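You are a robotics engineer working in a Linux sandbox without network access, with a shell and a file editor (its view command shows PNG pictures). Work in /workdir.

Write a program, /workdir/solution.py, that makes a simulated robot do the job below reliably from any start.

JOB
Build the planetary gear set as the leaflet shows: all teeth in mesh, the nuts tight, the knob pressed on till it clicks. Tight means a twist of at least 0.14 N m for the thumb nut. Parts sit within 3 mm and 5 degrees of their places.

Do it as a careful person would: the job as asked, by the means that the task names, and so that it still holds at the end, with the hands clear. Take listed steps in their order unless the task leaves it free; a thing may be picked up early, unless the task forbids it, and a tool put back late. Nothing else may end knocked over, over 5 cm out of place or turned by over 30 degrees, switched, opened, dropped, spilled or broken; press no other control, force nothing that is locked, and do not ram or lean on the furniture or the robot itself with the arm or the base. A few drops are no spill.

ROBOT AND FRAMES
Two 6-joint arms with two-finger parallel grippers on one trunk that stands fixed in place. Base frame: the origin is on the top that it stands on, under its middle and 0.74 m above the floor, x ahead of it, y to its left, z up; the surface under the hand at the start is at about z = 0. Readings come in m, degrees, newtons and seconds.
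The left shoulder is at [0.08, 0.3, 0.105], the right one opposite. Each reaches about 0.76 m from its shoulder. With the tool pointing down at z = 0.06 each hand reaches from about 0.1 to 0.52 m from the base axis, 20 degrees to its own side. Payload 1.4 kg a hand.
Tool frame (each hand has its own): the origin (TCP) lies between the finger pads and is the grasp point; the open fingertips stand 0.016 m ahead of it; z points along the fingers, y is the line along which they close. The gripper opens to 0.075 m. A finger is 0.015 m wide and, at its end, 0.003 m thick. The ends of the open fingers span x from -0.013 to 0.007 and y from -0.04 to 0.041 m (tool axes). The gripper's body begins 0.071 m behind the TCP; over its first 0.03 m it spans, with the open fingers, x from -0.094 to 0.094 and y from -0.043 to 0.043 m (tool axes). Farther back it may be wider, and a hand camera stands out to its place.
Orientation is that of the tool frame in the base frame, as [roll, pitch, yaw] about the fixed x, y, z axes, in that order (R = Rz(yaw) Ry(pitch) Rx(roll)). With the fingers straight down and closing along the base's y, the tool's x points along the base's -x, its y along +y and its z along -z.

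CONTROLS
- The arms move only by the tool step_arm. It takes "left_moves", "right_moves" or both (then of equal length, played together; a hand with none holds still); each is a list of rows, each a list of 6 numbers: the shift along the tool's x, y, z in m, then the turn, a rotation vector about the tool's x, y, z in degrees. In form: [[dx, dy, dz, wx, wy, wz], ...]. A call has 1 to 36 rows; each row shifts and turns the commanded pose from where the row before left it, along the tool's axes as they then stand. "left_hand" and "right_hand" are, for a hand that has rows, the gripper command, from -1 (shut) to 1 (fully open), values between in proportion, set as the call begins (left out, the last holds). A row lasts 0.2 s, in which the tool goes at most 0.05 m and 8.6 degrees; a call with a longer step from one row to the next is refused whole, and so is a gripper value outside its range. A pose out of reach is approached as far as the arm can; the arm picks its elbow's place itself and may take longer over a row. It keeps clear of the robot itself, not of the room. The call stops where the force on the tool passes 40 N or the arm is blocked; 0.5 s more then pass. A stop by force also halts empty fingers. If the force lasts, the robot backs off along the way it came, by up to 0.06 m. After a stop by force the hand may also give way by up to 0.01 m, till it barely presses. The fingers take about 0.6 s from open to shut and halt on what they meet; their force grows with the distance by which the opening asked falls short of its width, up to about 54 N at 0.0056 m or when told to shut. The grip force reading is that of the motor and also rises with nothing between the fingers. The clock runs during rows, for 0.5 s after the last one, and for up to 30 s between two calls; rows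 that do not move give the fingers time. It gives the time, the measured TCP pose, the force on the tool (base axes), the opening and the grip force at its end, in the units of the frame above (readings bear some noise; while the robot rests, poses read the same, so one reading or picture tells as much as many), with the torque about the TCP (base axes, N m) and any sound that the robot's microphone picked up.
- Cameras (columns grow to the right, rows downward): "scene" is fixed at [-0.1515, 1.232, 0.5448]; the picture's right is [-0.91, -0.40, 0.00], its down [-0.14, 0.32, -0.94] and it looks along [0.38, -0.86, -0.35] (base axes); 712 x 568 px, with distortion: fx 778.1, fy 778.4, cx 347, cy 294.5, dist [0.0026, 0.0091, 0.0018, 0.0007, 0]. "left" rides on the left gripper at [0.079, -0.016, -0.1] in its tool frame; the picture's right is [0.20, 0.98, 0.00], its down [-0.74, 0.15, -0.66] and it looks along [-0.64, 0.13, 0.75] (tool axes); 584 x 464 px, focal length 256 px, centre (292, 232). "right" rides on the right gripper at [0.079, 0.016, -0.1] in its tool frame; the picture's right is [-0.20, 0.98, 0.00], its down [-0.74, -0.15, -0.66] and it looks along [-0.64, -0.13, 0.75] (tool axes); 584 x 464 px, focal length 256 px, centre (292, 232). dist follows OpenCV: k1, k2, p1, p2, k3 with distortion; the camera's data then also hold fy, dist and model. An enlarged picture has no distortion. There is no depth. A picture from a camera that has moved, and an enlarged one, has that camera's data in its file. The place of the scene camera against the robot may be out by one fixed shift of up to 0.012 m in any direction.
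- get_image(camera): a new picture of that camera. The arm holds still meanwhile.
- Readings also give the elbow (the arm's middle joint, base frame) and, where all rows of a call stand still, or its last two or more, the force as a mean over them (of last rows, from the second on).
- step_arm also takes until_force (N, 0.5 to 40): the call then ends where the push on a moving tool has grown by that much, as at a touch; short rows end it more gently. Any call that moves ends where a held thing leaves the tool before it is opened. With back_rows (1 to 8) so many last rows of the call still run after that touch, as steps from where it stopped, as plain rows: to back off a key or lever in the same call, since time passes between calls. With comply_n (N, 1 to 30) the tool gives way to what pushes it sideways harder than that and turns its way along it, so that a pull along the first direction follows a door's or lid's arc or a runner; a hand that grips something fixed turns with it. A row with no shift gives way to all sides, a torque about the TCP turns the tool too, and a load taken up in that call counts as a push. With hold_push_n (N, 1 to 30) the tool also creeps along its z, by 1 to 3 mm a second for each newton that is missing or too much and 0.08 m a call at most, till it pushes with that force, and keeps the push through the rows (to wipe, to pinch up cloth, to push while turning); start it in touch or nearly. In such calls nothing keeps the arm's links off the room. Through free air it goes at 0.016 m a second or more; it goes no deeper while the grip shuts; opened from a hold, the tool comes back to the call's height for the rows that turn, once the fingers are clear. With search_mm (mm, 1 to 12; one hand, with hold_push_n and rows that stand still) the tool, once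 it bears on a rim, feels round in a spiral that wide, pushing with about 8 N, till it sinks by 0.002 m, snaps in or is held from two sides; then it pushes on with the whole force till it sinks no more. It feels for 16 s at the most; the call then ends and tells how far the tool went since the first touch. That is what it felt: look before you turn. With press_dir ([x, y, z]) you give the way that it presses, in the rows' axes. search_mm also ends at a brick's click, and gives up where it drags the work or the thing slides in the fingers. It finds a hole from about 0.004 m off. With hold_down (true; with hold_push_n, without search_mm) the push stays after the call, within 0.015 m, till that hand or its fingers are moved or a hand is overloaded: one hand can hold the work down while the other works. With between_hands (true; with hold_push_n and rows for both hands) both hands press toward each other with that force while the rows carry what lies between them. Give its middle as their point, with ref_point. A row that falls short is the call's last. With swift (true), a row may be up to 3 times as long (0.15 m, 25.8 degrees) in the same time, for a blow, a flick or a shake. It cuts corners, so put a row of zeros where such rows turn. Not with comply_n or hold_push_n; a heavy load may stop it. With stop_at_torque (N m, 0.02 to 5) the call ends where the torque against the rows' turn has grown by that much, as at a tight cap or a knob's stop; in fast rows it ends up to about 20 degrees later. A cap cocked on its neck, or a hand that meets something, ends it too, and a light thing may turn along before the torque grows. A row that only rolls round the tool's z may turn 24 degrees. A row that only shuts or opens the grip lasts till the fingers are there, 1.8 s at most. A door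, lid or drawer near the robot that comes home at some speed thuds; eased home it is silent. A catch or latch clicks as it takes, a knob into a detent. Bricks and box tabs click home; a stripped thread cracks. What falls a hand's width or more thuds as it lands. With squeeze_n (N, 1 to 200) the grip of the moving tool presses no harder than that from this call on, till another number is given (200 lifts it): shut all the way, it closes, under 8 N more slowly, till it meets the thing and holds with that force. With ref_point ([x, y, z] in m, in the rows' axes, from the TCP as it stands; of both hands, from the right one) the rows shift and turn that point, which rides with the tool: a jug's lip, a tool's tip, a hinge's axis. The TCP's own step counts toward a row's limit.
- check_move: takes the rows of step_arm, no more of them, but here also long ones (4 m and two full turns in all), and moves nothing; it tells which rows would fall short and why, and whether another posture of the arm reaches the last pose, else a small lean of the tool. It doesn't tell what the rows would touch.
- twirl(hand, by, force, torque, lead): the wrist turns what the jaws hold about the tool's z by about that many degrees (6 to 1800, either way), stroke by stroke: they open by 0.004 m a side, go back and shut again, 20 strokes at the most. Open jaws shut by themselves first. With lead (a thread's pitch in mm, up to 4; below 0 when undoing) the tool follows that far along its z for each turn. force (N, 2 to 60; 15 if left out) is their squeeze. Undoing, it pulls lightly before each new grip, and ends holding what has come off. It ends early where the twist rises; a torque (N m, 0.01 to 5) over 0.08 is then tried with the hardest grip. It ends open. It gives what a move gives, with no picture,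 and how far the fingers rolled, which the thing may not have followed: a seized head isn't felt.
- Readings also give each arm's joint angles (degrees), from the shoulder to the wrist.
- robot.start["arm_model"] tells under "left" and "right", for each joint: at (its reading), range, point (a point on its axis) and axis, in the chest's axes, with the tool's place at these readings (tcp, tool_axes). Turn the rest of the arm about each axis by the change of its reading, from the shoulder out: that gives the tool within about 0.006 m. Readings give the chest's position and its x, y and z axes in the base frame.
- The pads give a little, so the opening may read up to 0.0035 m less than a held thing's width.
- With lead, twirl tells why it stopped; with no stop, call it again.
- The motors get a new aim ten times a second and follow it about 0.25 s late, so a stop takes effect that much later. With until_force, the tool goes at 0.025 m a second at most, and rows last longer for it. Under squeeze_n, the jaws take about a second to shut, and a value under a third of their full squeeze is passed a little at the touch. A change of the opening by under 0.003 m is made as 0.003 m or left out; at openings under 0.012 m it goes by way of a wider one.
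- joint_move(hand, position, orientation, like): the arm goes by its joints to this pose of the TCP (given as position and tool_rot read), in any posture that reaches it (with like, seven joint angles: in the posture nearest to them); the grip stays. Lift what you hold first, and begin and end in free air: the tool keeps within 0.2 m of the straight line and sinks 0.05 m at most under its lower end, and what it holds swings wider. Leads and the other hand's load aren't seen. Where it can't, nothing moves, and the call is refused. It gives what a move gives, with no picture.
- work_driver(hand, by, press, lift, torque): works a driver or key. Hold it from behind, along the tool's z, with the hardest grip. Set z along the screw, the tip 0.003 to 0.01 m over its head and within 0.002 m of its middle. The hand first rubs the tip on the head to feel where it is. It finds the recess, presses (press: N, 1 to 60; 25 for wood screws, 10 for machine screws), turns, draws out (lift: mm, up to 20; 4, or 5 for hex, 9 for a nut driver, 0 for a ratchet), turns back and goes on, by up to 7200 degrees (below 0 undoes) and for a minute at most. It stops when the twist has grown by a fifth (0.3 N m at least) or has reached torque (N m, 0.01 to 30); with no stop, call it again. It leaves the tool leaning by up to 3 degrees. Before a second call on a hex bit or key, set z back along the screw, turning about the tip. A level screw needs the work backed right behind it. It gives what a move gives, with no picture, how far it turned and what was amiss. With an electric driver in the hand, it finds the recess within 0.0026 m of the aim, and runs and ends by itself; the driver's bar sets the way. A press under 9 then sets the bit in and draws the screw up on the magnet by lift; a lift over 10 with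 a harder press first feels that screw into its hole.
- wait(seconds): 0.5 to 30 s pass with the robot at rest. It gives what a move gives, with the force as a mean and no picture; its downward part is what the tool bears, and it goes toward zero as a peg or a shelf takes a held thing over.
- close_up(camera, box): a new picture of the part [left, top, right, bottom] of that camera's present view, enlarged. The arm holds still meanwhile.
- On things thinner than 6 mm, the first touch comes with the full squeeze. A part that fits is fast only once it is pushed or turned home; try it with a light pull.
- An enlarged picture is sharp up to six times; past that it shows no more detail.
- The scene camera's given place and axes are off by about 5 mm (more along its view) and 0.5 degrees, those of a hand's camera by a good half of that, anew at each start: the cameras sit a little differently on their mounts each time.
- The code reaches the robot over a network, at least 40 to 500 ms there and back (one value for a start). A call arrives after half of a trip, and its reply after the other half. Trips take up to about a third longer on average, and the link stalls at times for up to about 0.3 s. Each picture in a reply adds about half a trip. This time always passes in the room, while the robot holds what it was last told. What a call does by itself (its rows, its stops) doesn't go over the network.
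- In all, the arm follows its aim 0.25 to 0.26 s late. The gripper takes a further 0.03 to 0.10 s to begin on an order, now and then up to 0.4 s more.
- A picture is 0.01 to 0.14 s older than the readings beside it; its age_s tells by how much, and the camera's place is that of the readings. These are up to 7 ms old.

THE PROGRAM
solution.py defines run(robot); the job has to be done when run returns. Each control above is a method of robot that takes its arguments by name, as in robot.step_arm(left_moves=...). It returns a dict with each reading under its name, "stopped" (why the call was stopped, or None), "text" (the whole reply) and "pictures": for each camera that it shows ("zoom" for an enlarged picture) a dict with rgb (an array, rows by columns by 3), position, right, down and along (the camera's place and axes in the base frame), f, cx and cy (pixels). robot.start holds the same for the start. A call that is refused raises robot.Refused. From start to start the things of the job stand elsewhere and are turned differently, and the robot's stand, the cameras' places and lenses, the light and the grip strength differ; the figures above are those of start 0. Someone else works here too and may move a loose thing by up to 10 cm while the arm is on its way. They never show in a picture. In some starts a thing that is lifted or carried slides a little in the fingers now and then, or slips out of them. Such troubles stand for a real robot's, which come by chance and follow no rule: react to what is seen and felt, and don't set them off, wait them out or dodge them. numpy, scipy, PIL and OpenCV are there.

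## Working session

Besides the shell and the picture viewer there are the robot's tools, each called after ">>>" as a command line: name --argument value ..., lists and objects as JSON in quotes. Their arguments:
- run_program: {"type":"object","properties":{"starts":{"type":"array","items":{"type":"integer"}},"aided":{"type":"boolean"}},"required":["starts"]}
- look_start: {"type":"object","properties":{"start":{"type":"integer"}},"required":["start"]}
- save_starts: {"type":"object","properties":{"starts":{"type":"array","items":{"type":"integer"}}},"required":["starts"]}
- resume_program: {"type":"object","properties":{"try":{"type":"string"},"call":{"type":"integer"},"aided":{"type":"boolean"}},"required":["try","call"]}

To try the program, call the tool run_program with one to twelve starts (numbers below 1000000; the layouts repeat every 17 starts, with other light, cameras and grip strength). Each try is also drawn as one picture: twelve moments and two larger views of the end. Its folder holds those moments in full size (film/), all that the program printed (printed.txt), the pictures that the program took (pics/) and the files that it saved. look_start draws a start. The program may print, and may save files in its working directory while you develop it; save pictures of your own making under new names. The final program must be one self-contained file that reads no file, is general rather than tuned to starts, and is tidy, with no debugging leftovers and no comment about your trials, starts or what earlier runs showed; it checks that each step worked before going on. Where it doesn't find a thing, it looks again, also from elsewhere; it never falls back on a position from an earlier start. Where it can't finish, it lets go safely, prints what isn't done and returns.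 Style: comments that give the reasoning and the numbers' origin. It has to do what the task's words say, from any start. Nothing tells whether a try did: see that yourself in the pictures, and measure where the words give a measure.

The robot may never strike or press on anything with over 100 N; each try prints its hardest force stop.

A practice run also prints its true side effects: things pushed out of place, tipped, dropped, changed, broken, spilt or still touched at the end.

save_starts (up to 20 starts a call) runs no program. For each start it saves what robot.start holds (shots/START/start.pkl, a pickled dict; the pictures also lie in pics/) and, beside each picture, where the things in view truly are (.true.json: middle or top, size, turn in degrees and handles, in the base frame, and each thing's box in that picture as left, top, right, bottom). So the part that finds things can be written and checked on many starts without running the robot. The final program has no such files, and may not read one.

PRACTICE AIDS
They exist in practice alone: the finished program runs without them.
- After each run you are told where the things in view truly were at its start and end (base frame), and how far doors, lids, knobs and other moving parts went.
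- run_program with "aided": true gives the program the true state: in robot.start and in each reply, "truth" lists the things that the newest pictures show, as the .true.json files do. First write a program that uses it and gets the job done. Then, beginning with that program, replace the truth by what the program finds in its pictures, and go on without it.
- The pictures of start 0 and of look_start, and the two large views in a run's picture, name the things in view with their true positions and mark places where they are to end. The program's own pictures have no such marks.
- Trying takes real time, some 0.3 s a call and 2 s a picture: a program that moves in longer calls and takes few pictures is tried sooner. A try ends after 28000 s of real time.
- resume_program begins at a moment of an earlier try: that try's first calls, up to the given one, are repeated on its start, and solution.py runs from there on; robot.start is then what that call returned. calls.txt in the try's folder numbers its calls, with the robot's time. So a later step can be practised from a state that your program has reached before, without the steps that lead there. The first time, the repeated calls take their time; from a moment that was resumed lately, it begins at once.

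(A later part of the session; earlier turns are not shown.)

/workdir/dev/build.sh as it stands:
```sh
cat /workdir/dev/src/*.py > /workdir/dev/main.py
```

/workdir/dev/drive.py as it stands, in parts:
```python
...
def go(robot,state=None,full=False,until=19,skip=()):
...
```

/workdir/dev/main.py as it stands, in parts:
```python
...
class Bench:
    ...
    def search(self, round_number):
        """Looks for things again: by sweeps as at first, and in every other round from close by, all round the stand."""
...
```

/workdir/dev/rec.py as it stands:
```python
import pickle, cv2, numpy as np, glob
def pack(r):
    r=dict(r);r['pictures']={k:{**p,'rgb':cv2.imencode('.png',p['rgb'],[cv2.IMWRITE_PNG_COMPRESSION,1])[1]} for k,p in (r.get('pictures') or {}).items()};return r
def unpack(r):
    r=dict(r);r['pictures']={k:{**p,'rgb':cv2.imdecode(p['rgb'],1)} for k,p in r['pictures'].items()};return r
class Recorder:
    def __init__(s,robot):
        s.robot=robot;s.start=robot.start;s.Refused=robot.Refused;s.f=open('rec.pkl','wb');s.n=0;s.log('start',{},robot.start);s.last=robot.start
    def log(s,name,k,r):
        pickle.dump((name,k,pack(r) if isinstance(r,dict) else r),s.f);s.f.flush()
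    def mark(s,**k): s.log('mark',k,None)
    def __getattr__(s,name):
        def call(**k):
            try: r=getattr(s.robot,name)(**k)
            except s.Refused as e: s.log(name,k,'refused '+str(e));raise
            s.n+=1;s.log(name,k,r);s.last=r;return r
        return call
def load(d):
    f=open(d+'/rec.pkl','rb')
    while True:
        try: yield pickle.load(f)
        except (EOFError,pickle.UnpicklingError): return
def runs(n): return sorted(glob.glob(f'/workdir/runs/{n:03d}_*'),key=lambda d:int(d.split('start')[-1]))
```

```bash
cd /workdir/dev; cat src/80_build.py; cat drive.py
```

```text
# ---------------------------------------------------------------- building

NUT_START, NUT_SEAT, PITCH = 0.071, 0.064, 0.00125  # a nut's foot where its thread begins and ends
NUT_OPENING = 0.038


def rock(arm, radius):
    """Rocks the load by half a tooth either way and leads it round a small circle, so that it finds its way in."""
    start, pivot = arm.pose, shift(*(arm.pose @ arm.load.pose)[:3, 3])
    swing, path = min(0.25, 0.004 / arm.load.shape.radius), []
    for phase in np.linspace(0, 2 * TAU, 17)[1:]:
        aside = shift(*polar(radius * (phase < 2 * TAU), phase), 0)
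        path.append(arm.joints(aside @ pivot @ turn(2, swing * np.sin(0.75 * phase)) @ inv(pivot) @ start, rad(-2)))
    arm.follow(path, 0.004, 2)


def work_down(arm, stand, goal, enough):
    """Lowers the load toward the height goal, rocking it where it is held up; tells whether it got below enough."""
    def height():
        return (inv(stand) @ arm.pose @ arm.load.pose)[2, 3]

    for radius in (0, 0.0012, 0.0022, 0.0022):
        if radius:
            rock(arm, radius)
            LOG('  rocked', radius * 1e3, height() * 1e3, arm.force)
        if arm.force[2] < 3 or not radius:
            arm.sink(height() - goal)
        if height() < enough:
            return True
    return False


def see_on_stand(bench, arm, shape, pose, margin=0.008):
    picture = photograph(arm, surroundings(shape, pose, margin))
    cover = [group for group in bench.cover(arm) if norm(group[1][:3, 3] - pose[:3, 3]) > 0.012 or group[0] is not shape.solids]
    fit = fit_any_turn(picture, shape, pose, leeway(shape, 0.002, 0.01), cover, 0.003)
    LOG('seen', shape.name, to_vector(inv(pose) @ fit.pose)[:3] * 1e3, 'z', fit.pose[2, 3] * 1e3, fit=fit)
    return fit


def meshed(bench, stand, seat):
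    """The ring's seat, turned by half a tooth at most so that its gaps lie over the planets' teeth.

    With the posts a third of a turn apart, that is where 38 ring turns less 14 planet turns make half a turn.
    """
    fits = [see_on_stand(bench, bench.builder, PLANET, stand @ thing.pose) for thing in bench.built if thing.shape is PLANET]
    phase = np.angle(sum(fit.quality ** 2 * fit.count * np.exp(14j * yaw_of(inv(stand) @ fit.pose)) for fit in fits))
    LOG('mesh', np.degrees([wrap(14 * yaw_of(inv(stand) @ fit.pose) - phase) for fit in fits]), np.degrees(wrap(phase + np.pi - 38 * yaw_of(seat))))
    return seat @ turn(2, wrap((phase + np.pi) / 38 - yaw_of(seat), RING.period))


def mount(bench, seat, gates):
    """Brings the builder's load to its seat, and lets it go. Gates are the heights at which it can catch."""
    arm, shape, level = bench.builder, bench.builder.load.shape, seat[2, 3]
    poses = stand_stations(bench, shape, inv(arm.load.pose), seat, -0.003, rad(3))
    if not poses:
        raise Trouble("the %s can't be put on as it is held" % shape.name)
    seat, stand = inv(bench.stand) @ poses[0], bench.stand

    def at(height):
        return stand @ shift(0, 0, height - level) @ seat @ inv(arm.load.pose)

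    bench.reach(arm, at(ENTRY))
    stand = bench.view_stand(arm)
    inspect(arm)
    for gate in gates:
        goal = level if gate == gates[-1] else gate - 0.006
        for attempt in range(3):
            if (inv(stand) @ arm.pose @ arm.load.pose)[2, 3] > gate + 0.002 or attempt:
                if gate < POST_TOP - 0.015 or attempt:
                    arm.glide(at(gate + 0.008 + 0.004 * attempt), 0.01)
                    stand = bench.view_stand(arm)
                    inspect(arm)
                if shape is RING:
                    seat = meshed(bench, stand, seat)
                arm.settle(at(gate + 0.004), 0.0006, 0.0015)
            LOG('gate', gate * 1e3, (inv(stand @ seat) @ arm.pose @ arm.load.pose)[:3, 3] * 1e3 + (0, 0, level * 1e3), arm.force)
            done = work_down(arm, stand, goal, min(gate - 0.0035, goal + 0.003))
            arm.ease()
            if done:
                break
        else:
            raise Trouble("the %s does not go on" % shape.name)
    LOG('seat', level * 1e3, (inv(stand @ seat) @ arm.pose @ arm.load.pose)[:3, 3] * 1e3, arm.force, arm.torque * 100)
    arm.load = None
    arm.grip(GRIPS[shape].width + RELEASE)
    arm.glide(shift(0, 0, max(ENTRY - level, shape.height + 0.008) - GRIPS[shape].height) @ arm.pose)


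def seated(bench, shape, seat):
    """Whether a part of this kind is seen on its seat, from where the hand is or else from elsewhere."""
    arm = bench.builder
    for attempt in range(3):
        if attempt:
            bench.look_at(arm, (bench.stand @ seat)[:2, 3])
        stand = bench.view_stand(arm)
        fit = see_on_stand(bench, arm, shape, stand @ seat)
        found = inv(stand) @ fit.pose
        if fit.quality > PRESENT and norm(found[:3, 3] - seat[:3, 3]) < 0.003:
            bench.built.append(Thing(shape, standing(*seat[:3, 3], yaw_of(found))))
            return True
    return False


def recover(bench, trouble):
    """Gets the hands clear and empty after trouble, and finds what went astray."""
    for arm in bench.arms:
        lost = arm.load and arm.width < 0.004
        place = arm.pose[:2, 3]
        if lost:
            arm.load = None
        arm.ease()
        rise(arm)
        if arm.load:
            put_down(bench, arm, arm.load.origin)
        if lost:
            bench.look_round(place)
    if isinstance(trouble, Astray):
        bench.find_stand()


def persist(bench, task, tries):
    """Repeats a task, with a recovery after any trouble, until it tells that it is done."""
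    for _ in range(tries):
        try:
            if task():
                return
        except Trouble as trouble:
            print("Trying again:", trouble)
            LOG('TROUBLE', str(trouble))
            with contextlib.suppress(Trouble):
                recover(bench, trouble)
    raise Trouble("it did not work out in %d tries" % tries)


def install(bench, shape, seat, gates, count):
    tried, unseen = set(), []

    def task():
        if not unseen and not bench.builder.load:
            fetch(bench, shape, seat, count, tried)
        if bench.builder.load:
            mount(bench, seat, gates)
            unseen.append(seat)
        if unseen:
            done = seated(bench, shape, seat)
            unseen.clear()
            return done
        return False

    persist(bench, task, 16)


def swing(bench, nut):
    """The longest turn that the hand can make round a nut: its hold, and its yaws, clockwise."""
    room, best = bench.room(bench.builder, NUT_OPENING), (0, None, [])
    yaws = bearing_of(nut[:2, 3] - bench.builder.base) - rad(np.arange(-150, 151, 7.5))
    for tilt in MOUNT_TILTS:
        hold = GRIPS[NUT].holds(tilt)[0]
        free = [bool(some(stations(room, [standing(*nut[:2, 3], NUT_SEAT, yaw)], hold, (0, 0.01), 0, 0.001, 0.002))) for yaw in yaws]
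        for is_free, run in itertools.groupby(zip(free, yaws), key=lambda pair: pair[0]):
            run = [yaw for _, yaw in run]
            best = max(best, (is_free * (len(run) - 10 * tilt), hold, run), key=lambda choice: choice[0])
        if len(best[2]) > 26:
            break
    if len(best[2]) < 4:
        raise Trouble("the hand has no room to turn the nut")
    return best[1:]


def screw(bench, thing):
    """Runs a nut down and tightens it, stroke by stroke; tells whether it is tight.

    Its twist grows to 0.2 N m within some 20 degrees of meeting the carrier, and steeply after that. The reading
    is good to 0.1 N m, so 0.35 N m read is safely over the 0.14 N m asked for.
    """
    arm, nut = bench.builder, bench.stand @ thing.pose
    hold, yaws = swing(bench, nut)
    LOG('==== screw', len(yaws) * 7.5, np.degrees(np.pi - lean_of(hold)))

    def at(yaw, height=0.0):
        return standing(*nut[:2, 3], nut[2, 3] + height, yaw) @ hold

    above = [yaw for yaw in yaws if arm.joints(at(yaw, 0.018), rad(3)) is not None]
    yaw = above[0] if above else yaws[0]
    bench.reach(arm, at(yaw, 0.018), NUT_OPENING)
    nut = bench.view_stand(arm) @ thing.pose
    arm.glide(at(yaw, 0.003))
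    for _ in range(int(1.5 * (NUT_START - NUT_SEAT) / PITCH * TAU / (yaws[0] - yaws[-1])) + 3):
        arm.follow([arm.joints(at(back, 0.001), rad(-2)) for back in yaws[::-1] if back >= yaw], rest=1)
        fit = see_on_stand(bench, arm, NUT, nut, 0.006)
        if fit.quality < PRESENT:
            raise Astray("the nut is not where it was")
        nut = levelled(fit.pose)
        thing.pose[2, 3] = nut[2, 3]
        arm.settle(at(yaws[0]), 0.001, 0.0015, 3)
        arm.grip(0)
        if arm.width < GRIPS[NUT].width - 0.004:
            arm.grip(NUT_OPENING)
            raise Trouble("the fingers missed the nut")
        # The stroke leans on the nut by a millimetre, so that its thread takes.
        stroke = [arm.joints(at(yaw, PITCH * (yaw - yaws[0]) / TAU - 0.001), rad(-2)) for yaw in yaws[1:]]
        try:
            stopped = arm.follow(stroke, expected="torque", stop_at_torque=0.15)
            LOG('stroke', stopped, np.degrees(wrap(yaw_of(arm.pose @ inv(hold)) - yaws[-1])), (arm.pose @ inv(hold) - nut)[:3, 3] * 1e3, arm.force, arm.torque * 100)
            tight = stopped and nut[2, 3] < NUT_SEAT + 0.003 and twist(arm, nut)
        finally:
            arm.grip(NUT_OPENING)
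        yaw = yaws[0] + wrap(yaw_of(arm.pose @ inv(hold)) - yaws[0] + np.pi - 0.5) - np.pi + 0.5
        if tight:
            fit = see_on_stand(bench, arm, NUT, nut, 0.006)
            thing.pose[2, 3] = NUT_SEAT
            rise(arm)
            return fit.quality > PRESENT and fit.pose[2, 3] < NUT_SEAT + 0.0025
    rise(arm)
    return False


def twist(arm, nut):
    """Turns the held nut on in small steps; tells whether the twist got to the full amount."""
    pivot = shift(*nut[:3, 3])
    for _ in range(12):
        q = arm.joints(pivot @ turn(2, rad(-3)) @ inv(pivot) @ arm.pose, rad(1))
        if q is None:
            break
        arm.follow([q], rest=2)
        LOG('  twist', arm.torque * 100, arm.force, arm.width * 1e3)
        if arm.torque[2] > 0.35:
            return True
    return False


def press(bench, thing):
    """Presses on the middle of the knob with the shut fingertips; tells whether it clicked."""
    arm, knob = bench.builder, bench.stand @ thing.pose
    room, tips = bench.room(arm, 0), Grip(0, KNOB.height + 0.002)
    ways = some((pose, hold) for tilt in TILTS for hold in tips.holds(tilt)
                for pose in stations(room, turned(KNOB, knob), hold, (0, 0.012), 0, 0.0005, 0.002))
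    if not ways:
        raise Trouble("the knob is out of reach")
    pose, hold = ways[0]
    bench.reach(arm, raised(pose @ hold, 0.012, 0), 0)
    fit = see_on_stand(bench, arm, KNOB, bench.view_stand(arm) @ thing.pose)
    if fit.quality < PRESENT:
        raise Astray("the knob is not where it was")
    tool = standing(*fit.pose[:3, 3], yaw_of(pose)) @ hold
    arm.settle(raised(tool, 0.003, 0), 0.001, 0.002)
    for _ in range(20):
        # Each leg adds 3 to 5 N, and sets the yielding wrist upright again. The robot itself stops at 40 N.
        stopped = arm.glide(raised(tool, arm.pose[2, 3] - tool[2, 3] - 0.005, 0), 0.003, 2, expected="force")
        LOG('  press', (arm.pose[:3, 3] - tool[:3, 3]) * 1e3, arm.force, arm.heard)
        if stopped or clicked(arm):
            break
    arm.ease()
    arm.glide(raised(tool, 0.012, 0), 0.005)
    return clicked(arm)


def clicked(arm):
    return "snap" in arm.heard or "click" in arm.heard


# The leaflet's steps: the part, its seats, the height of its foot there, and the heights at which it can catch
# on the way down (the top of a post, of a bearing, of the middle pin, of the planets' teeth, of the carrier, of the sun).
MIDDLE = np.zeros((1, 2))
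STEPS = [
    (SHORT, POSTS, DISC_TOP, [POST_TOP]),
    (BEARING, POSTS, 0.022, [POST_TOP]),
    (PLANET, POSTS, 0.022, [0.029]),
    (SUN, MIDDLE, 0.022, [PIN_TOP, 0.034]),
    (RING, MIDDLE, 0.022, [0.034]),
    (LONG, POSTS, 0.029, [POST_TOP]),
    (CARRIER, MIDDLE, 0.055, [POST_TOP]),
    (NUT, POSTS, NUT_START, [POST_TOP]),
    (KNOB, MIDDLE, 0.053, [0.063, 0.060]),
]


def build(bench, shape, places, level, gates):
    for number, place in enumerate(places):
        bench.builder.heard = ""
        install(bench, shape, shift(*place, level), gates, len(places) - number)
        thing = bench.built[-1]
        if shape is NUT:
            persist(bench, lambda: screw(bench, thing), 4)
        if shape is KNOB:
            persist(bench, lambda: clicked(bench.builder) or press(bench, thing), 4)


def withdraw(bench):
    """Puts down whatever is still held, and parks the arms."""
    with contextlib.suppress(Trouble):
        recover(bench, None)
    for arm in bench.arms:
        with contextlib.suppress(Trouble):
            bench.park(arm)


def run(robot):
    bench, steps = Bench(robot), list(STEPS)
    try:
        bench.survey()
        while steps:
            build(bench, *steps[0])
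            steps.pop(0)
        print("The gear set is built: nuts tight, knob clicked on.")
    except Trouble as trouble:
        print("Not done: %s (%s)." % (", ".join(step[0].name for step in steps), trouble))
    if bench.stand is not None:
        withdraw(bench)
"""Development driver: checkpoints before every part, optional shortcuts."""
from harness import *
from main import *
JOBS=[(sh,pl,lv,g,len(P)-k) for sh,P,lv,g in STEPS for k,pl in enumerate(P)]
def go(robot,state=None,full=False,until=19,skip=()):
    D=Dev(robot);t0=time.time();cpu=time.process_time()
    try:
        if state: b=D.load(state)
        else: b=Bench(D.robot);b.survey()
        try:
            for k,(sh,pl,lv,g,count) in list(enumerate(JOBS))[len(b.built):until]:
                D.save(b);D.LOG('######## job',k,sh.name,'t',b.builder.reply.get('t'),'real',time.time()-t0)
                if sh is KNOB and not full:
                    tried=set();persist(b,lambda:fetch(b,sh,shift(0,0,lv),1,tried) or b.builder.load,8);break
                b.builder.heard='';install(b,sh,shift(*pl,lv),g,count);th=b.built[-1]
                if sh is NUT and full: persist(b,lambda:screw(b,th),4)
                if sh is KNOB: persist(b,lambda:clicked(b.builder) or press(b,th),4)
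            print('done')
        except Trouble as e: print('FAILED at',k,sh.name,e)
        withdraw(b)
    except Exception: print(traceback.format_exc()[-700:]);D.LOG(traceback.format_exc())
    print('calls',D.robot.n,'real %.0f cpu %.0f'%(time.time()-t0,time.process_time()-cpu))
```

```bash
cd /workdir/runs; ls | tail -14; ls 028_start51 | tr '\n' ' '; echo; grep -n -A26 "==== screw" 028_start51/log.txt | cut -c1-190 | head -60; cat /workdir/dev/harness.py
```

```text
027_start30
027_start31
028_start35
028_start36
028_start38
028_start39
028_start40
028_start41
028_start43
028_start45
028_start46
028_start47
028_start48
028_start51
calls.txt film film.png fits log.txt pics printed.txt rec.pkl solution.py state143.pkl state179.pkl state202.pkl state225.pkl state252.pkl state274.pkl state301.pkl state328.pkl state349.pkl state375.pkl state401.pkl state500.pkl state524.pkl state553.pkl state579.pkl state599.pkl state688.pkl state779.pkl state869.pkl 
342:620 ==== screw 240 0
343-622 stand [ 0.8  0.9 -0.1 -0.7 -3.6  0.7] q0.89 n263 #152
344-625 seen thumb nut [-0.2 -0.5 -0.3] z 70.6 q0.75 n216 #153
345-629 stroke False -0.0423 [ 0.7  1.3 -1.5] [-3.   2.1 -0.2] [-10.  -8.   4.]
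346-632 seen thumb nut [ 1.1 -0.3 -1. ] z 69.6 q0.71 n216 #154
347-635 stroke False 0.168 [ 0.5  0.5 -0.7] [ 4.5 -0.7  2.1] [-2. 24.  6.]
348-638 seen thumb nut [ 0.1 -0.2 -0.4] z 69.3 q0.70 n217 #155
349-641 stroke False 0.768 [ 0.3  0.4 -1.2] [ 3.4 -1.4  1.7] [-28.  -4.   8.]
350-644 seen thumb nut [ 0.1  0.1 -1. ] z 68.2 q0.71 n214 #156
351-647 stroke False 0.579 [ 1.2  1.3 -0.3] [ 1.8 -1.2  2. ] [-12.   7.   5.]
352-650 seen thumb nut [-0.4 -0.1 -0.9] z 67.3 q0.75 n217 #157
353-653 stroke False 0.953 [ 0.   0.6 -1.3] [-1.   1.5  1. ] [-26. -30.  -2.]
354-656 seen thumb nut [-0.1  0.1 -0.7] z 66.7 q0.70 n215 #158
355-658 stroke False 0.271 [0.2 0.4 0.3] [ 2.2 -2.   2.7] [-11.  14.   4.]
356-661 seen thumb nut [ 0.2 -0.1 -0.8] z 65.8 q0.67 n217 #159
357-663 stroke False 0.571 [ 0.5  0.5 -1. ] [ 4.1 -1.9  0.3] [ 1. 19.  6.]
358-666 seen thumb nut [-0.1  0.2 -0.6] z 65.2 q0.71 n214 #160
359-668 stroke False 0.573 [1.1 1.4 1. ] [ 3.1 -1.9  2.9] [3. 2. 7.]
360-671 seen thumb nut [-0.6 -0.4 -0.8] z 64.4 q0.67 n217 #161
361-674 stroke False 0.765 [ 0.3  0.6 -0.4] [ 0.6 -0.9  0.8] [-21.  -4.   1.]
362-677 seen thumb nut [ 0.7  0.6 -0.8] z 63.6 q0.66 n214 #162
363-681 stroke True 165 [-1.4  0.1 -0. ] [ 1.9 -1.5  0.7] [-1.  0. -9.]
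364-682   twist [ 4.  5. 24.] [-1.8  0.7  0.2] 24.4
365-683   twist [ 0. -3. 22.] [-1.3  0.  -0. ] 24.4
366-684   twist [ 5.  1. 28.] [-1.7  0.7  0.3] 24.4
367-685   twist [-12.   1.  37.] [-2.9  2.2  0.1] 24.4
368-687 seen thumb nut [ 0.3 -0.3 -0.1] z 63.6 q0.64 n217 #163
--
384:706 ==== screw 240 0
385-708 stand [ 0.3  1.2 -0.6 -0.8  2.8  1.1] q0.66 n132 #171
386-711 seen thumb nut [-0.9 -0.5 -0.1] z 70.4 q0.75 n215 #172
387-714 stroke False 0.818 [ 1.4  1.  -0.8] [ 2.1 -1.2  1.6] [ 3. 15.  8.]
388-717 seen thumb nut [ 0.3 -0.1 -0.4] z 70 q0.75 n217 #173
389-719 stroke False 0.709 [-0.4  0.2 -1.9] [0.2 1.6 0.1] [-31. -11.   6.]
390-722 seen thumb nut [-0.1  0.1 -1.2] z 68.7 q0.71 n215 #174
391-725 stroke False 0.412 [-0.1  0.4  0.2] [-1.   2.6  0.5] [-36.  -7.   3.]
392-728 seen thumb nut [ 0.4 -0.1 -0.5] z 68.2 q0.73 n217 #175
393-731 stroke False 0.111 [-0.   0.1 -0.8] [ 1.  -0.7  0.3] [-9. 19.  3.]
394-734 seen thumb nut [-0.2  0.2 -1. ] z 67.2 q0.74 n214 #176
395-737 stroke False 0.821 [0.2 0.6 0.4] [ 1.8 -0.9  2.2] [-4. 12.  6.]
396-740 seen thumb nut [ 0.  -0.4 -1. ] z 66.3 q0.72 n216 #177
397-742 stroke False 0.715 [ 0.2  0.4 -1.7] [ 1.6 -2.6  0.7] [-9. -2.  5.]
398-745 seen thumb nut [-0.1 -0.1 -0.4] z 65.9 q0.72 n215 #178
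399-748 stroke False 0.905 [ 0.  -0.1 -1.6] [-2.4  2.7  0.8] [-22. -27.   5.]
400-751 seen thumb nut [ 0.3  0.4 -1.3] z 64.6 q0.67 n217 #179
401-754 stroke False 1.11 [ 0.1  0.2 -0.1] [ 4.4 -1.9  3. ] [-10.   4.  10.]
402-757 seen thumb nut [-0.3 -0.3 -0.5] z 64 q0.73 n215 #180
403-761 stroke False 0.605 [ 1.5  1.3 -0.4] [-2.2 -0.1 -0.2] [-8. 11.  4.]
404-764 seen thumb nut [ 0.2  0.4 -0.8] z 63.2 q0.72 n215 #181
405-767 stroke True 170 [-0.4 -0.1 -0.5] [ 1.7 -0.4 -0.2] [  1.   3. -10.]
406-768   twist [19.  4. 12.] [-1.6  0.7 -0.1] 24.6
407-769   twist [-19. -14.  22.] [-2.3  1.6  0.1] 24.6
408-770   twist [ 0.  8. 21.] [-1.   1.1  0.5] 24.6
409-771   twist [31. 12. 18.] [-0.9  0.1  0.7] 24.6
410-772   twist [41. 18. 13.] [-1.  -0.5  0.1] 24.6
--
431:801 ==== screw 240 0
432-803 stand [-0.4 -0.6 -0.   1.1  2.1  0.5] q0.81 n234 #190
433-806 seen thumb nut [-0.2 -0.3 -0.1] z 70.8 q0.75 n216 #191
434-809 stroke False 0.455 [ 0.9  1.3 -2.5] [-2.1  4.1  0. ] [-15. -11.   4.]
"""Development harness: records calls, logs fits, saves checkpoints for resume_program."""
import sys,os,pickle,time,traceback,io
sys.path.insert(0,'/workdir/dev')
import numpy as np,cv2
import main
from rec import Recorder
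from sv import draw
class Pick(pickle.Pickler):
    def persistent_id(s,o):
        if isinstance(o,Recorder): return 'robot'
        if isinstance(o,main.Shape) and getattr(main,NAMES.get(id(o),''),None) is o: return NAMES[id(o)]
NAMES={id(v):k for k,v in vars(main).items() if isinstance(v,main.Shape)}
class Unpick(pickle.Unpickler):
    def persistent_load(s,p): return s.robot if p=='robot' else getattr(main,p)
def fmt(w):
    if isinstance(w,np.ndarray): return np.array2string(w,precision=1,suppress_small=True,max_line_width=200)
    if isinstance(w,(float,np.floating)): return '%.3g'%w
    return str(w)
class Dev:
    def __init__(s,robot):
        s.robot=Recorder(robot);s.log=open('log.txt','w');s.k=0;main.LOG=s.LOG;s.base=0;os.makedirs('fits',exist_ok=True);s.cpu=time.process_time()
    def LOG(s,*w,fit=None,picture=None):
        t='%d '%(s.robot.n+s.base)+' '.join(fmt(x) for x in w)
        if fit is not None or picture is not None:
            s.k+=1;name='fits/%03d_%s'%(s.k,str(w[0]).replace(' ','_'));im=None
            for f in (fit if isinstance(fit,list) else [fit] if fit is not None else []):
                im=draw(f,1,im);t+=' q%.2f n%d'%(f.quality,f.count)
                s.robot.mark(what='fit',tag=w,shape=f.shape.name,seen=f.seen,f=f.picture.f,centre=f.picture.centre,quality=f.quality,tool=f.picture.tool,camera=f.picture.camera,width=f.picture.width,k=s.k)
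            cv2.imwrite(name+'.jpg',(picture.rgb if im is None else im)[:,:,::-1],[cv2.IMWRITE_JPEG_QUALITY,92]);t+=' #%d'%s.k
        print(t,file=s.log,flush=True)
    def save(s,bench,**more):
        n=s.robot.n+s.base
        if hasattr(bench,'pictures'): keep,bench.pictures=bench.pictures,[]
        Pick(open('state%d.pkl'%n,'wb')).dump((bench,s.robot.start,n));s.LOG('checkpoint',n)
    def load(s,path):
        u=Unpick(open(path,'rb'));u.robot=s.robot;bench,start,s.base=u.load();now=s.robot.start;s.robot.start=start
        for a in bench.arms:
            if a.name+'_position' in now: a.note(now)
        return bench
```

```bash
cd /workdir/runs; for d in 028_*; do echo $d; python3 - $d <<'E'
import sys,re
L=open(sys.argv[1]+'/log.txt').read().split('\n');cur=None
for l in L:
    if '==== screw' in l:
        if cur: print('  ',cur)
        cur=l.split('screw')[1]+' :'
    elif cur and 'stroke True' in l: cur+=' |S%s'%l.split()[3]
    elif cur and '  twist' in l: cur+=' '+re.findall(r'\[(.*?)\]',l)[0].split()[2].rstrip('.')
    elif cur and 'TROUBLE' in l: cur+=' TR:'+l.split('TROUBLE')[1][:30]
    elif cur and '####' in l: print('  ',cur);cur=None
E
done
```

```text
028_start35
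028_start36
028_start38
    240 0 : |S-174 15 22 25 21 25 34 27 20 27 29 51
    240 0 : |S167 11 16 20 21 23 44
    240 0 : |S167 20 28 25 33 52
028_start39
    240 0 : |S175 17 20 23 30 29 52
    240 0 : |S166 15 15 19 22 35 53
    240 0 : |S172 10 15 24 26 34 68
028_start40
    240 0 : |S171 17 19 26 25 31 26 27 25 32 42
    240 0 : |S165 16 26 25 32 34 36
    240 0 : |S169 12 21 20 20 20 23 21 31 42
028_start41
    240 0 : |S169 12 23 27 14 19 59
    240 0 : |S168 20 23 23 26 66
    240 0 : |S167 16 28 23 23 56
028_start43
    262 0 : |S146 15 24 27 24 42
    248 0 : |S-126 20 25 22 24 41
    255 0 : |S67.8 21 23 22 40
028_start45
    240 0 : |S169 9 12 15 17 14 25 32 37
    248 0 : |S6.36 19 23 16 32 |S-121 26 43
    248 0 : |S14.6 16 19 25 23 58
028_start46
    240 0 : |S175 15 21 25 22 36
    240 0 : |S177 10 13 21 19 24 50
    240 0 : |S177 19 16 24 25 21 53
028_start47
    158 10 : |S93.8 9 21 21 24 23 47
    240 0 : |S166 21 25 18 26 35 29 16 11 20 24 43
    188 10 : |S7.11 15 28 18 26 50
028_start48
    240 0 : |S167 13 23 24 25 28 37
    248 0 : |S16.8 16 15 22 19 35 57
    240 0 : |S169 16 18 26 24 37
028_start51
    240 0 : |S165 24 22 28 37
    240 0 : |S170 12 22 21 18 13 32 28 29 55
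    240 0 : |S160 20 27 25 39
```

```bash
cd /workdir/dev; sh build.sh; cat > /workdir/solution.py <<'E'
import sys
sys.path.insert(0,'/workdir/dev')
from drive import *
def run(robot): go(robot,state='/workdir/runs/028_start51/state869.pkl',full=True)
E
tail -3 /workdir/runs/028_start51/calls.txt | cut -c1-150; sed -n 868,871p /workdir/runs/028_start51/calls.txt | cut -c1-150
```

```text
914 1554.8 s close_up
915 1555.1 s close_up
916 1561.6 s step_arm
868 1492.8 s close_up
869 1494.3 s step_arm
870 1500.0 s step_arm
871 1500.2 s close_up
```

>>> resume_program --try "028_start51" --call 869 --aided true

```text
start 51: the program ran to its end; ended at 1558 s after 42 calls; force stops 0; side effects: none; picture: runs/029_start51/film.png
truly, at the start (base frame, m): gear stand middle [0.32, 0.087, 0.038], turned -87.0 degrees; short spacer middle [0.435, 0.359, 0.004], turned -168.0 degrees; sealed bearing middle [0.42, 0.491, 0.004], turned 102.0 degrees; planet gear middle [0.343, 0.309, 0.011], turned -128.0 degrees; sun gear middle [0.254, 0.222, 0.019], turned 26.0 degrees; long spacer middle [0.247, -0.126, 0.013], turned 120.0 degrees; short spacer middle [0.33, 0.201, 0.004], turned 150.0 degrees; sealed bearing middle [0.203, 0.444, 0.004], turned -86.0 degrees; ring gear middle [0.366, -0.306, 0.009], turned 55.0 degrees; planet gear middle [0.181, 0.219, 0.011], turned -20.0 degrees; long spacer middle [0.274, -0.174, 0.013], turned 106.0 degrees; short spacer middle [0.401, -0.061, 0.004], turned -57.0 degrees; sealed bearing middle [0.45, 0.271, 0.004], turned 144.0 degrees; planet gear middle [0.455, 0.097, 0.011], turned 20.0 degrees; carrier plate middle [0.168, 0.018, 0.004], turned 15.0 degrees; thumb nut middle [0.449, -0.068,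 0.007], turned -129.0 degrees
truly, at the end (base frame, m): gear stand middle [0.32, 0.087, 0.038], turned -86.0 degrees; short spacer middle [0.3, 0.117, 0.018], turned -88.0 degrees; sealed bearing middle [0.304, 0.055, 0.025], turned 34.0 degrees; planet gear middle [0.3, 0.117, 0.033], turned -165.0 degrees; sun gear middle [0.32, 0.087, 0.041], turned 40.0 degrees; long spacer middle [0.356, 0.09, 0.042], turned 153.0 degrees; short spacer middle [0.356, 0.09, 0.018], turned 136.0 degrees; ring gear middle [0.321, 0.088, 0.031], turned 55.0 degrees; planet gear middle [0.356, 0.09, 0.033], turned -35.0 degrees; long spacer middle [0.304, 0.055, 0.042], turned 109.0 degrees; sealed bearing middle [0.3, 0.118, 0.025], turned -89.0 degrees; planet gear middle [0.304, 0.055, 0.033], turned -87.0 degrees; long spacer middle [0.3, 0.117, 0.042], turned 87.0 degrees; carrier plate middle [0.315, 0.095, 0.059], turned 33.0 degrees; thumb nut middle [0.304, 0.055, 0.071], turned -157.0 degrees; thumb nut middle [0.356, 0.089, 0.071], turned 148.0 degrees
done
calls 42 real 214 cpu 3
```

```bash
cd /workdir/runs; cut -c1-170 029_start51/log.txt | tail -28
```

```text
871 sight knob [ 0.1  1.1 -0.7] z -0.732 q0.89 n187 #1
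873 sight knob [-0.5  1.   0.4] z -0.38 q0.88 n193 #2
874 at grasp [ 0.1 -0.1 -0.2] [0.  0.2 0.2]
875 closed 42 [ 0.7  0.1 -1.1] [1.6 0.4 1.1]
877 held knob [-0.2  0.5 -0.2] lean 0.527 slid 0.828 [-0.2  0.5 -0.2] 0.527 q0.83 n185 #3
879 stand [ 0.8 -0.5 -0.2 -0.9 -1.1  0.6] q0.76 n156 #4
880 held knob [ 0.1 -0.1 -0.1] lean 0.609 slid 0.812 [ 0.1 -0.1 -0.1] 0.606 q0.82 n185 #5
881 gate 63 [-0.2  0.4 68.5] [-0.3 -0.2  0. ]
882   sink 0.399 owed 0.917 [ 0.8 -0.6  0.9]
882 gate 60 [ 0.2  0.8 57.4] [ 0.8 -0.6  0.9]
883   sink -0.295 owed 0.705 [ 0.5 -1.   2.5]
883 seat 53 [ 0.5  0.8 -0.3] [ 0.5 -1.   2.5] [ 4.  1. -2.]
886 stand [ 0.5  0.1 -0.4  1.2  0.2 -1.9] q0.73 n153 #6
887 seen knob [0.2 0.5 0.4] z 53 q0.83 n157 #7
889 stand [-1.7 -1.2 -0.2 -0.9 -2.2  0.5] q0.83 n191 #8
890 seen knob [ 0.7  0.4 -0.3] z 52.5 q0.93 n139 #9
893   press [ 0.5  0.3 -0.2] [ 1.2 -1.3  2.1] 
894   press [-0.6  0.1 -0.4] [-0.9  1.   3. ] 
895   press [-0.   0.3 -0.7] [-1.2  0.2  5.4] 
896   press [-0.3  0.  -0.9] [-0.1 -0.3  9.2] 
897   press [-0.1  0.1 -1.2] [ 0.  -0.2 10.5] 
898   press [-0.   0.4 -1.8] [ 0.1 -0.1 13.9] 
899   press [-0.3  0.6 -2.1] [ 1.  -0.7 16.9] 
900   press [-0.5  0.2 -2.3] [ 0.9 -0.6 19.2] 
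901   press [-0.4  0.4 -2.4] [ 0.8 -1.5 21.5] 
902   press [-0.   0.5 -2.7] [ 0.2  0.  22.6] 
903   press [-0.   0.6 -2.8] [-0.2 -0.3 24.5] 
904   press [-1.   0.7 -5.3] [ 1.6 -1.4 27.7] snap
```

View /workdir/runs/029_start51/film.png

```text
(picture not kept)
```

```bash
cd /workdir/runs; python3 - <<'E'
import glob,re,numpy as np
rows=[]
for d in sorted(glob.glob('028_*')):
    L=open(d+'/log.txt').read().split('\n')
    for i,l in enumerate(L):
        if '==== pick' in l or '==== rake' in l:
            s=L[i+1]
            m=re.search(r'sight (.*?) \[(.*?)\] z (\S+) q(\S+)',s)
            if m:
                v=np.array(m.group(2).split(),float);r=re.search(r' r (\S+)',l)
                rows.append((np.hypot(*v[:2]),d[4:],l[:95],m.group(4)))
e=np.array([r[0] for r in rows]);print(len(e),np.percentile(e,[50,90,99]))
for r in sorted(rows,reverse=True)[:12]: print('%.1f'%r[0],*r[1:])
E
```

```text
250 [ 1.94411334  4.20214134 17.562397  ]
63.6 start38 546 ==== pick ring gear right [ 701.  -336.8] r 0.642 tilt 40 0.85
61.0 start41 486 ==== pick ring gear left [161.    2.7] r 0.314 tilt 0 0.97
18.5 start43 441 ==== pick planet gear right [ 305.2 -312.9] r 0.246 tilt 0 0.01
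16.6 start48 542 ==== pick long spacer left [163.8 149.1] r 0.183 tilt 0 0.00
15.4 start40 1103 ==== pick knob right [329.8 -53.5] r 0.365 tilt 0 0.00
14.7 start51 143 ==== pick short spacer left [335.9 200.4] r 0.293 tilt 0 0.00
14.4 start40 1130 ==== pick knob right [284.6  -2.2] r 0.373 tilt 10 0.17
14.3 start47 270 ==== pick bearing right [435.   52.8] r 0.515 tilt 30 0.00
12.6 start40 1121 ==== pick knob right [283.3  -1.3] r 0.373 tilt 0 0.14
7.2 start38 457 ==== pick sun gear right [55.3 51.7] r 0.352 tilt 20 0.82
6.2 start45 863 ==== pick thumb nut left [138.4 292.3] r 0.0788 tilt 15 0.77
6.1 start43 533 ==== rake ring gear [ 731.2 -479.4] 0.1 [45. 25.] 1 0.98
```

```bash
cd /workdir/dev; cp sol_full.py /workdir/solution.py; cat /workdir/solution.py
```

```text
import sys
sys.path.insert(0,'/workdir/dev')
from drive import *
def run(robot): go(robot,full=True)
```

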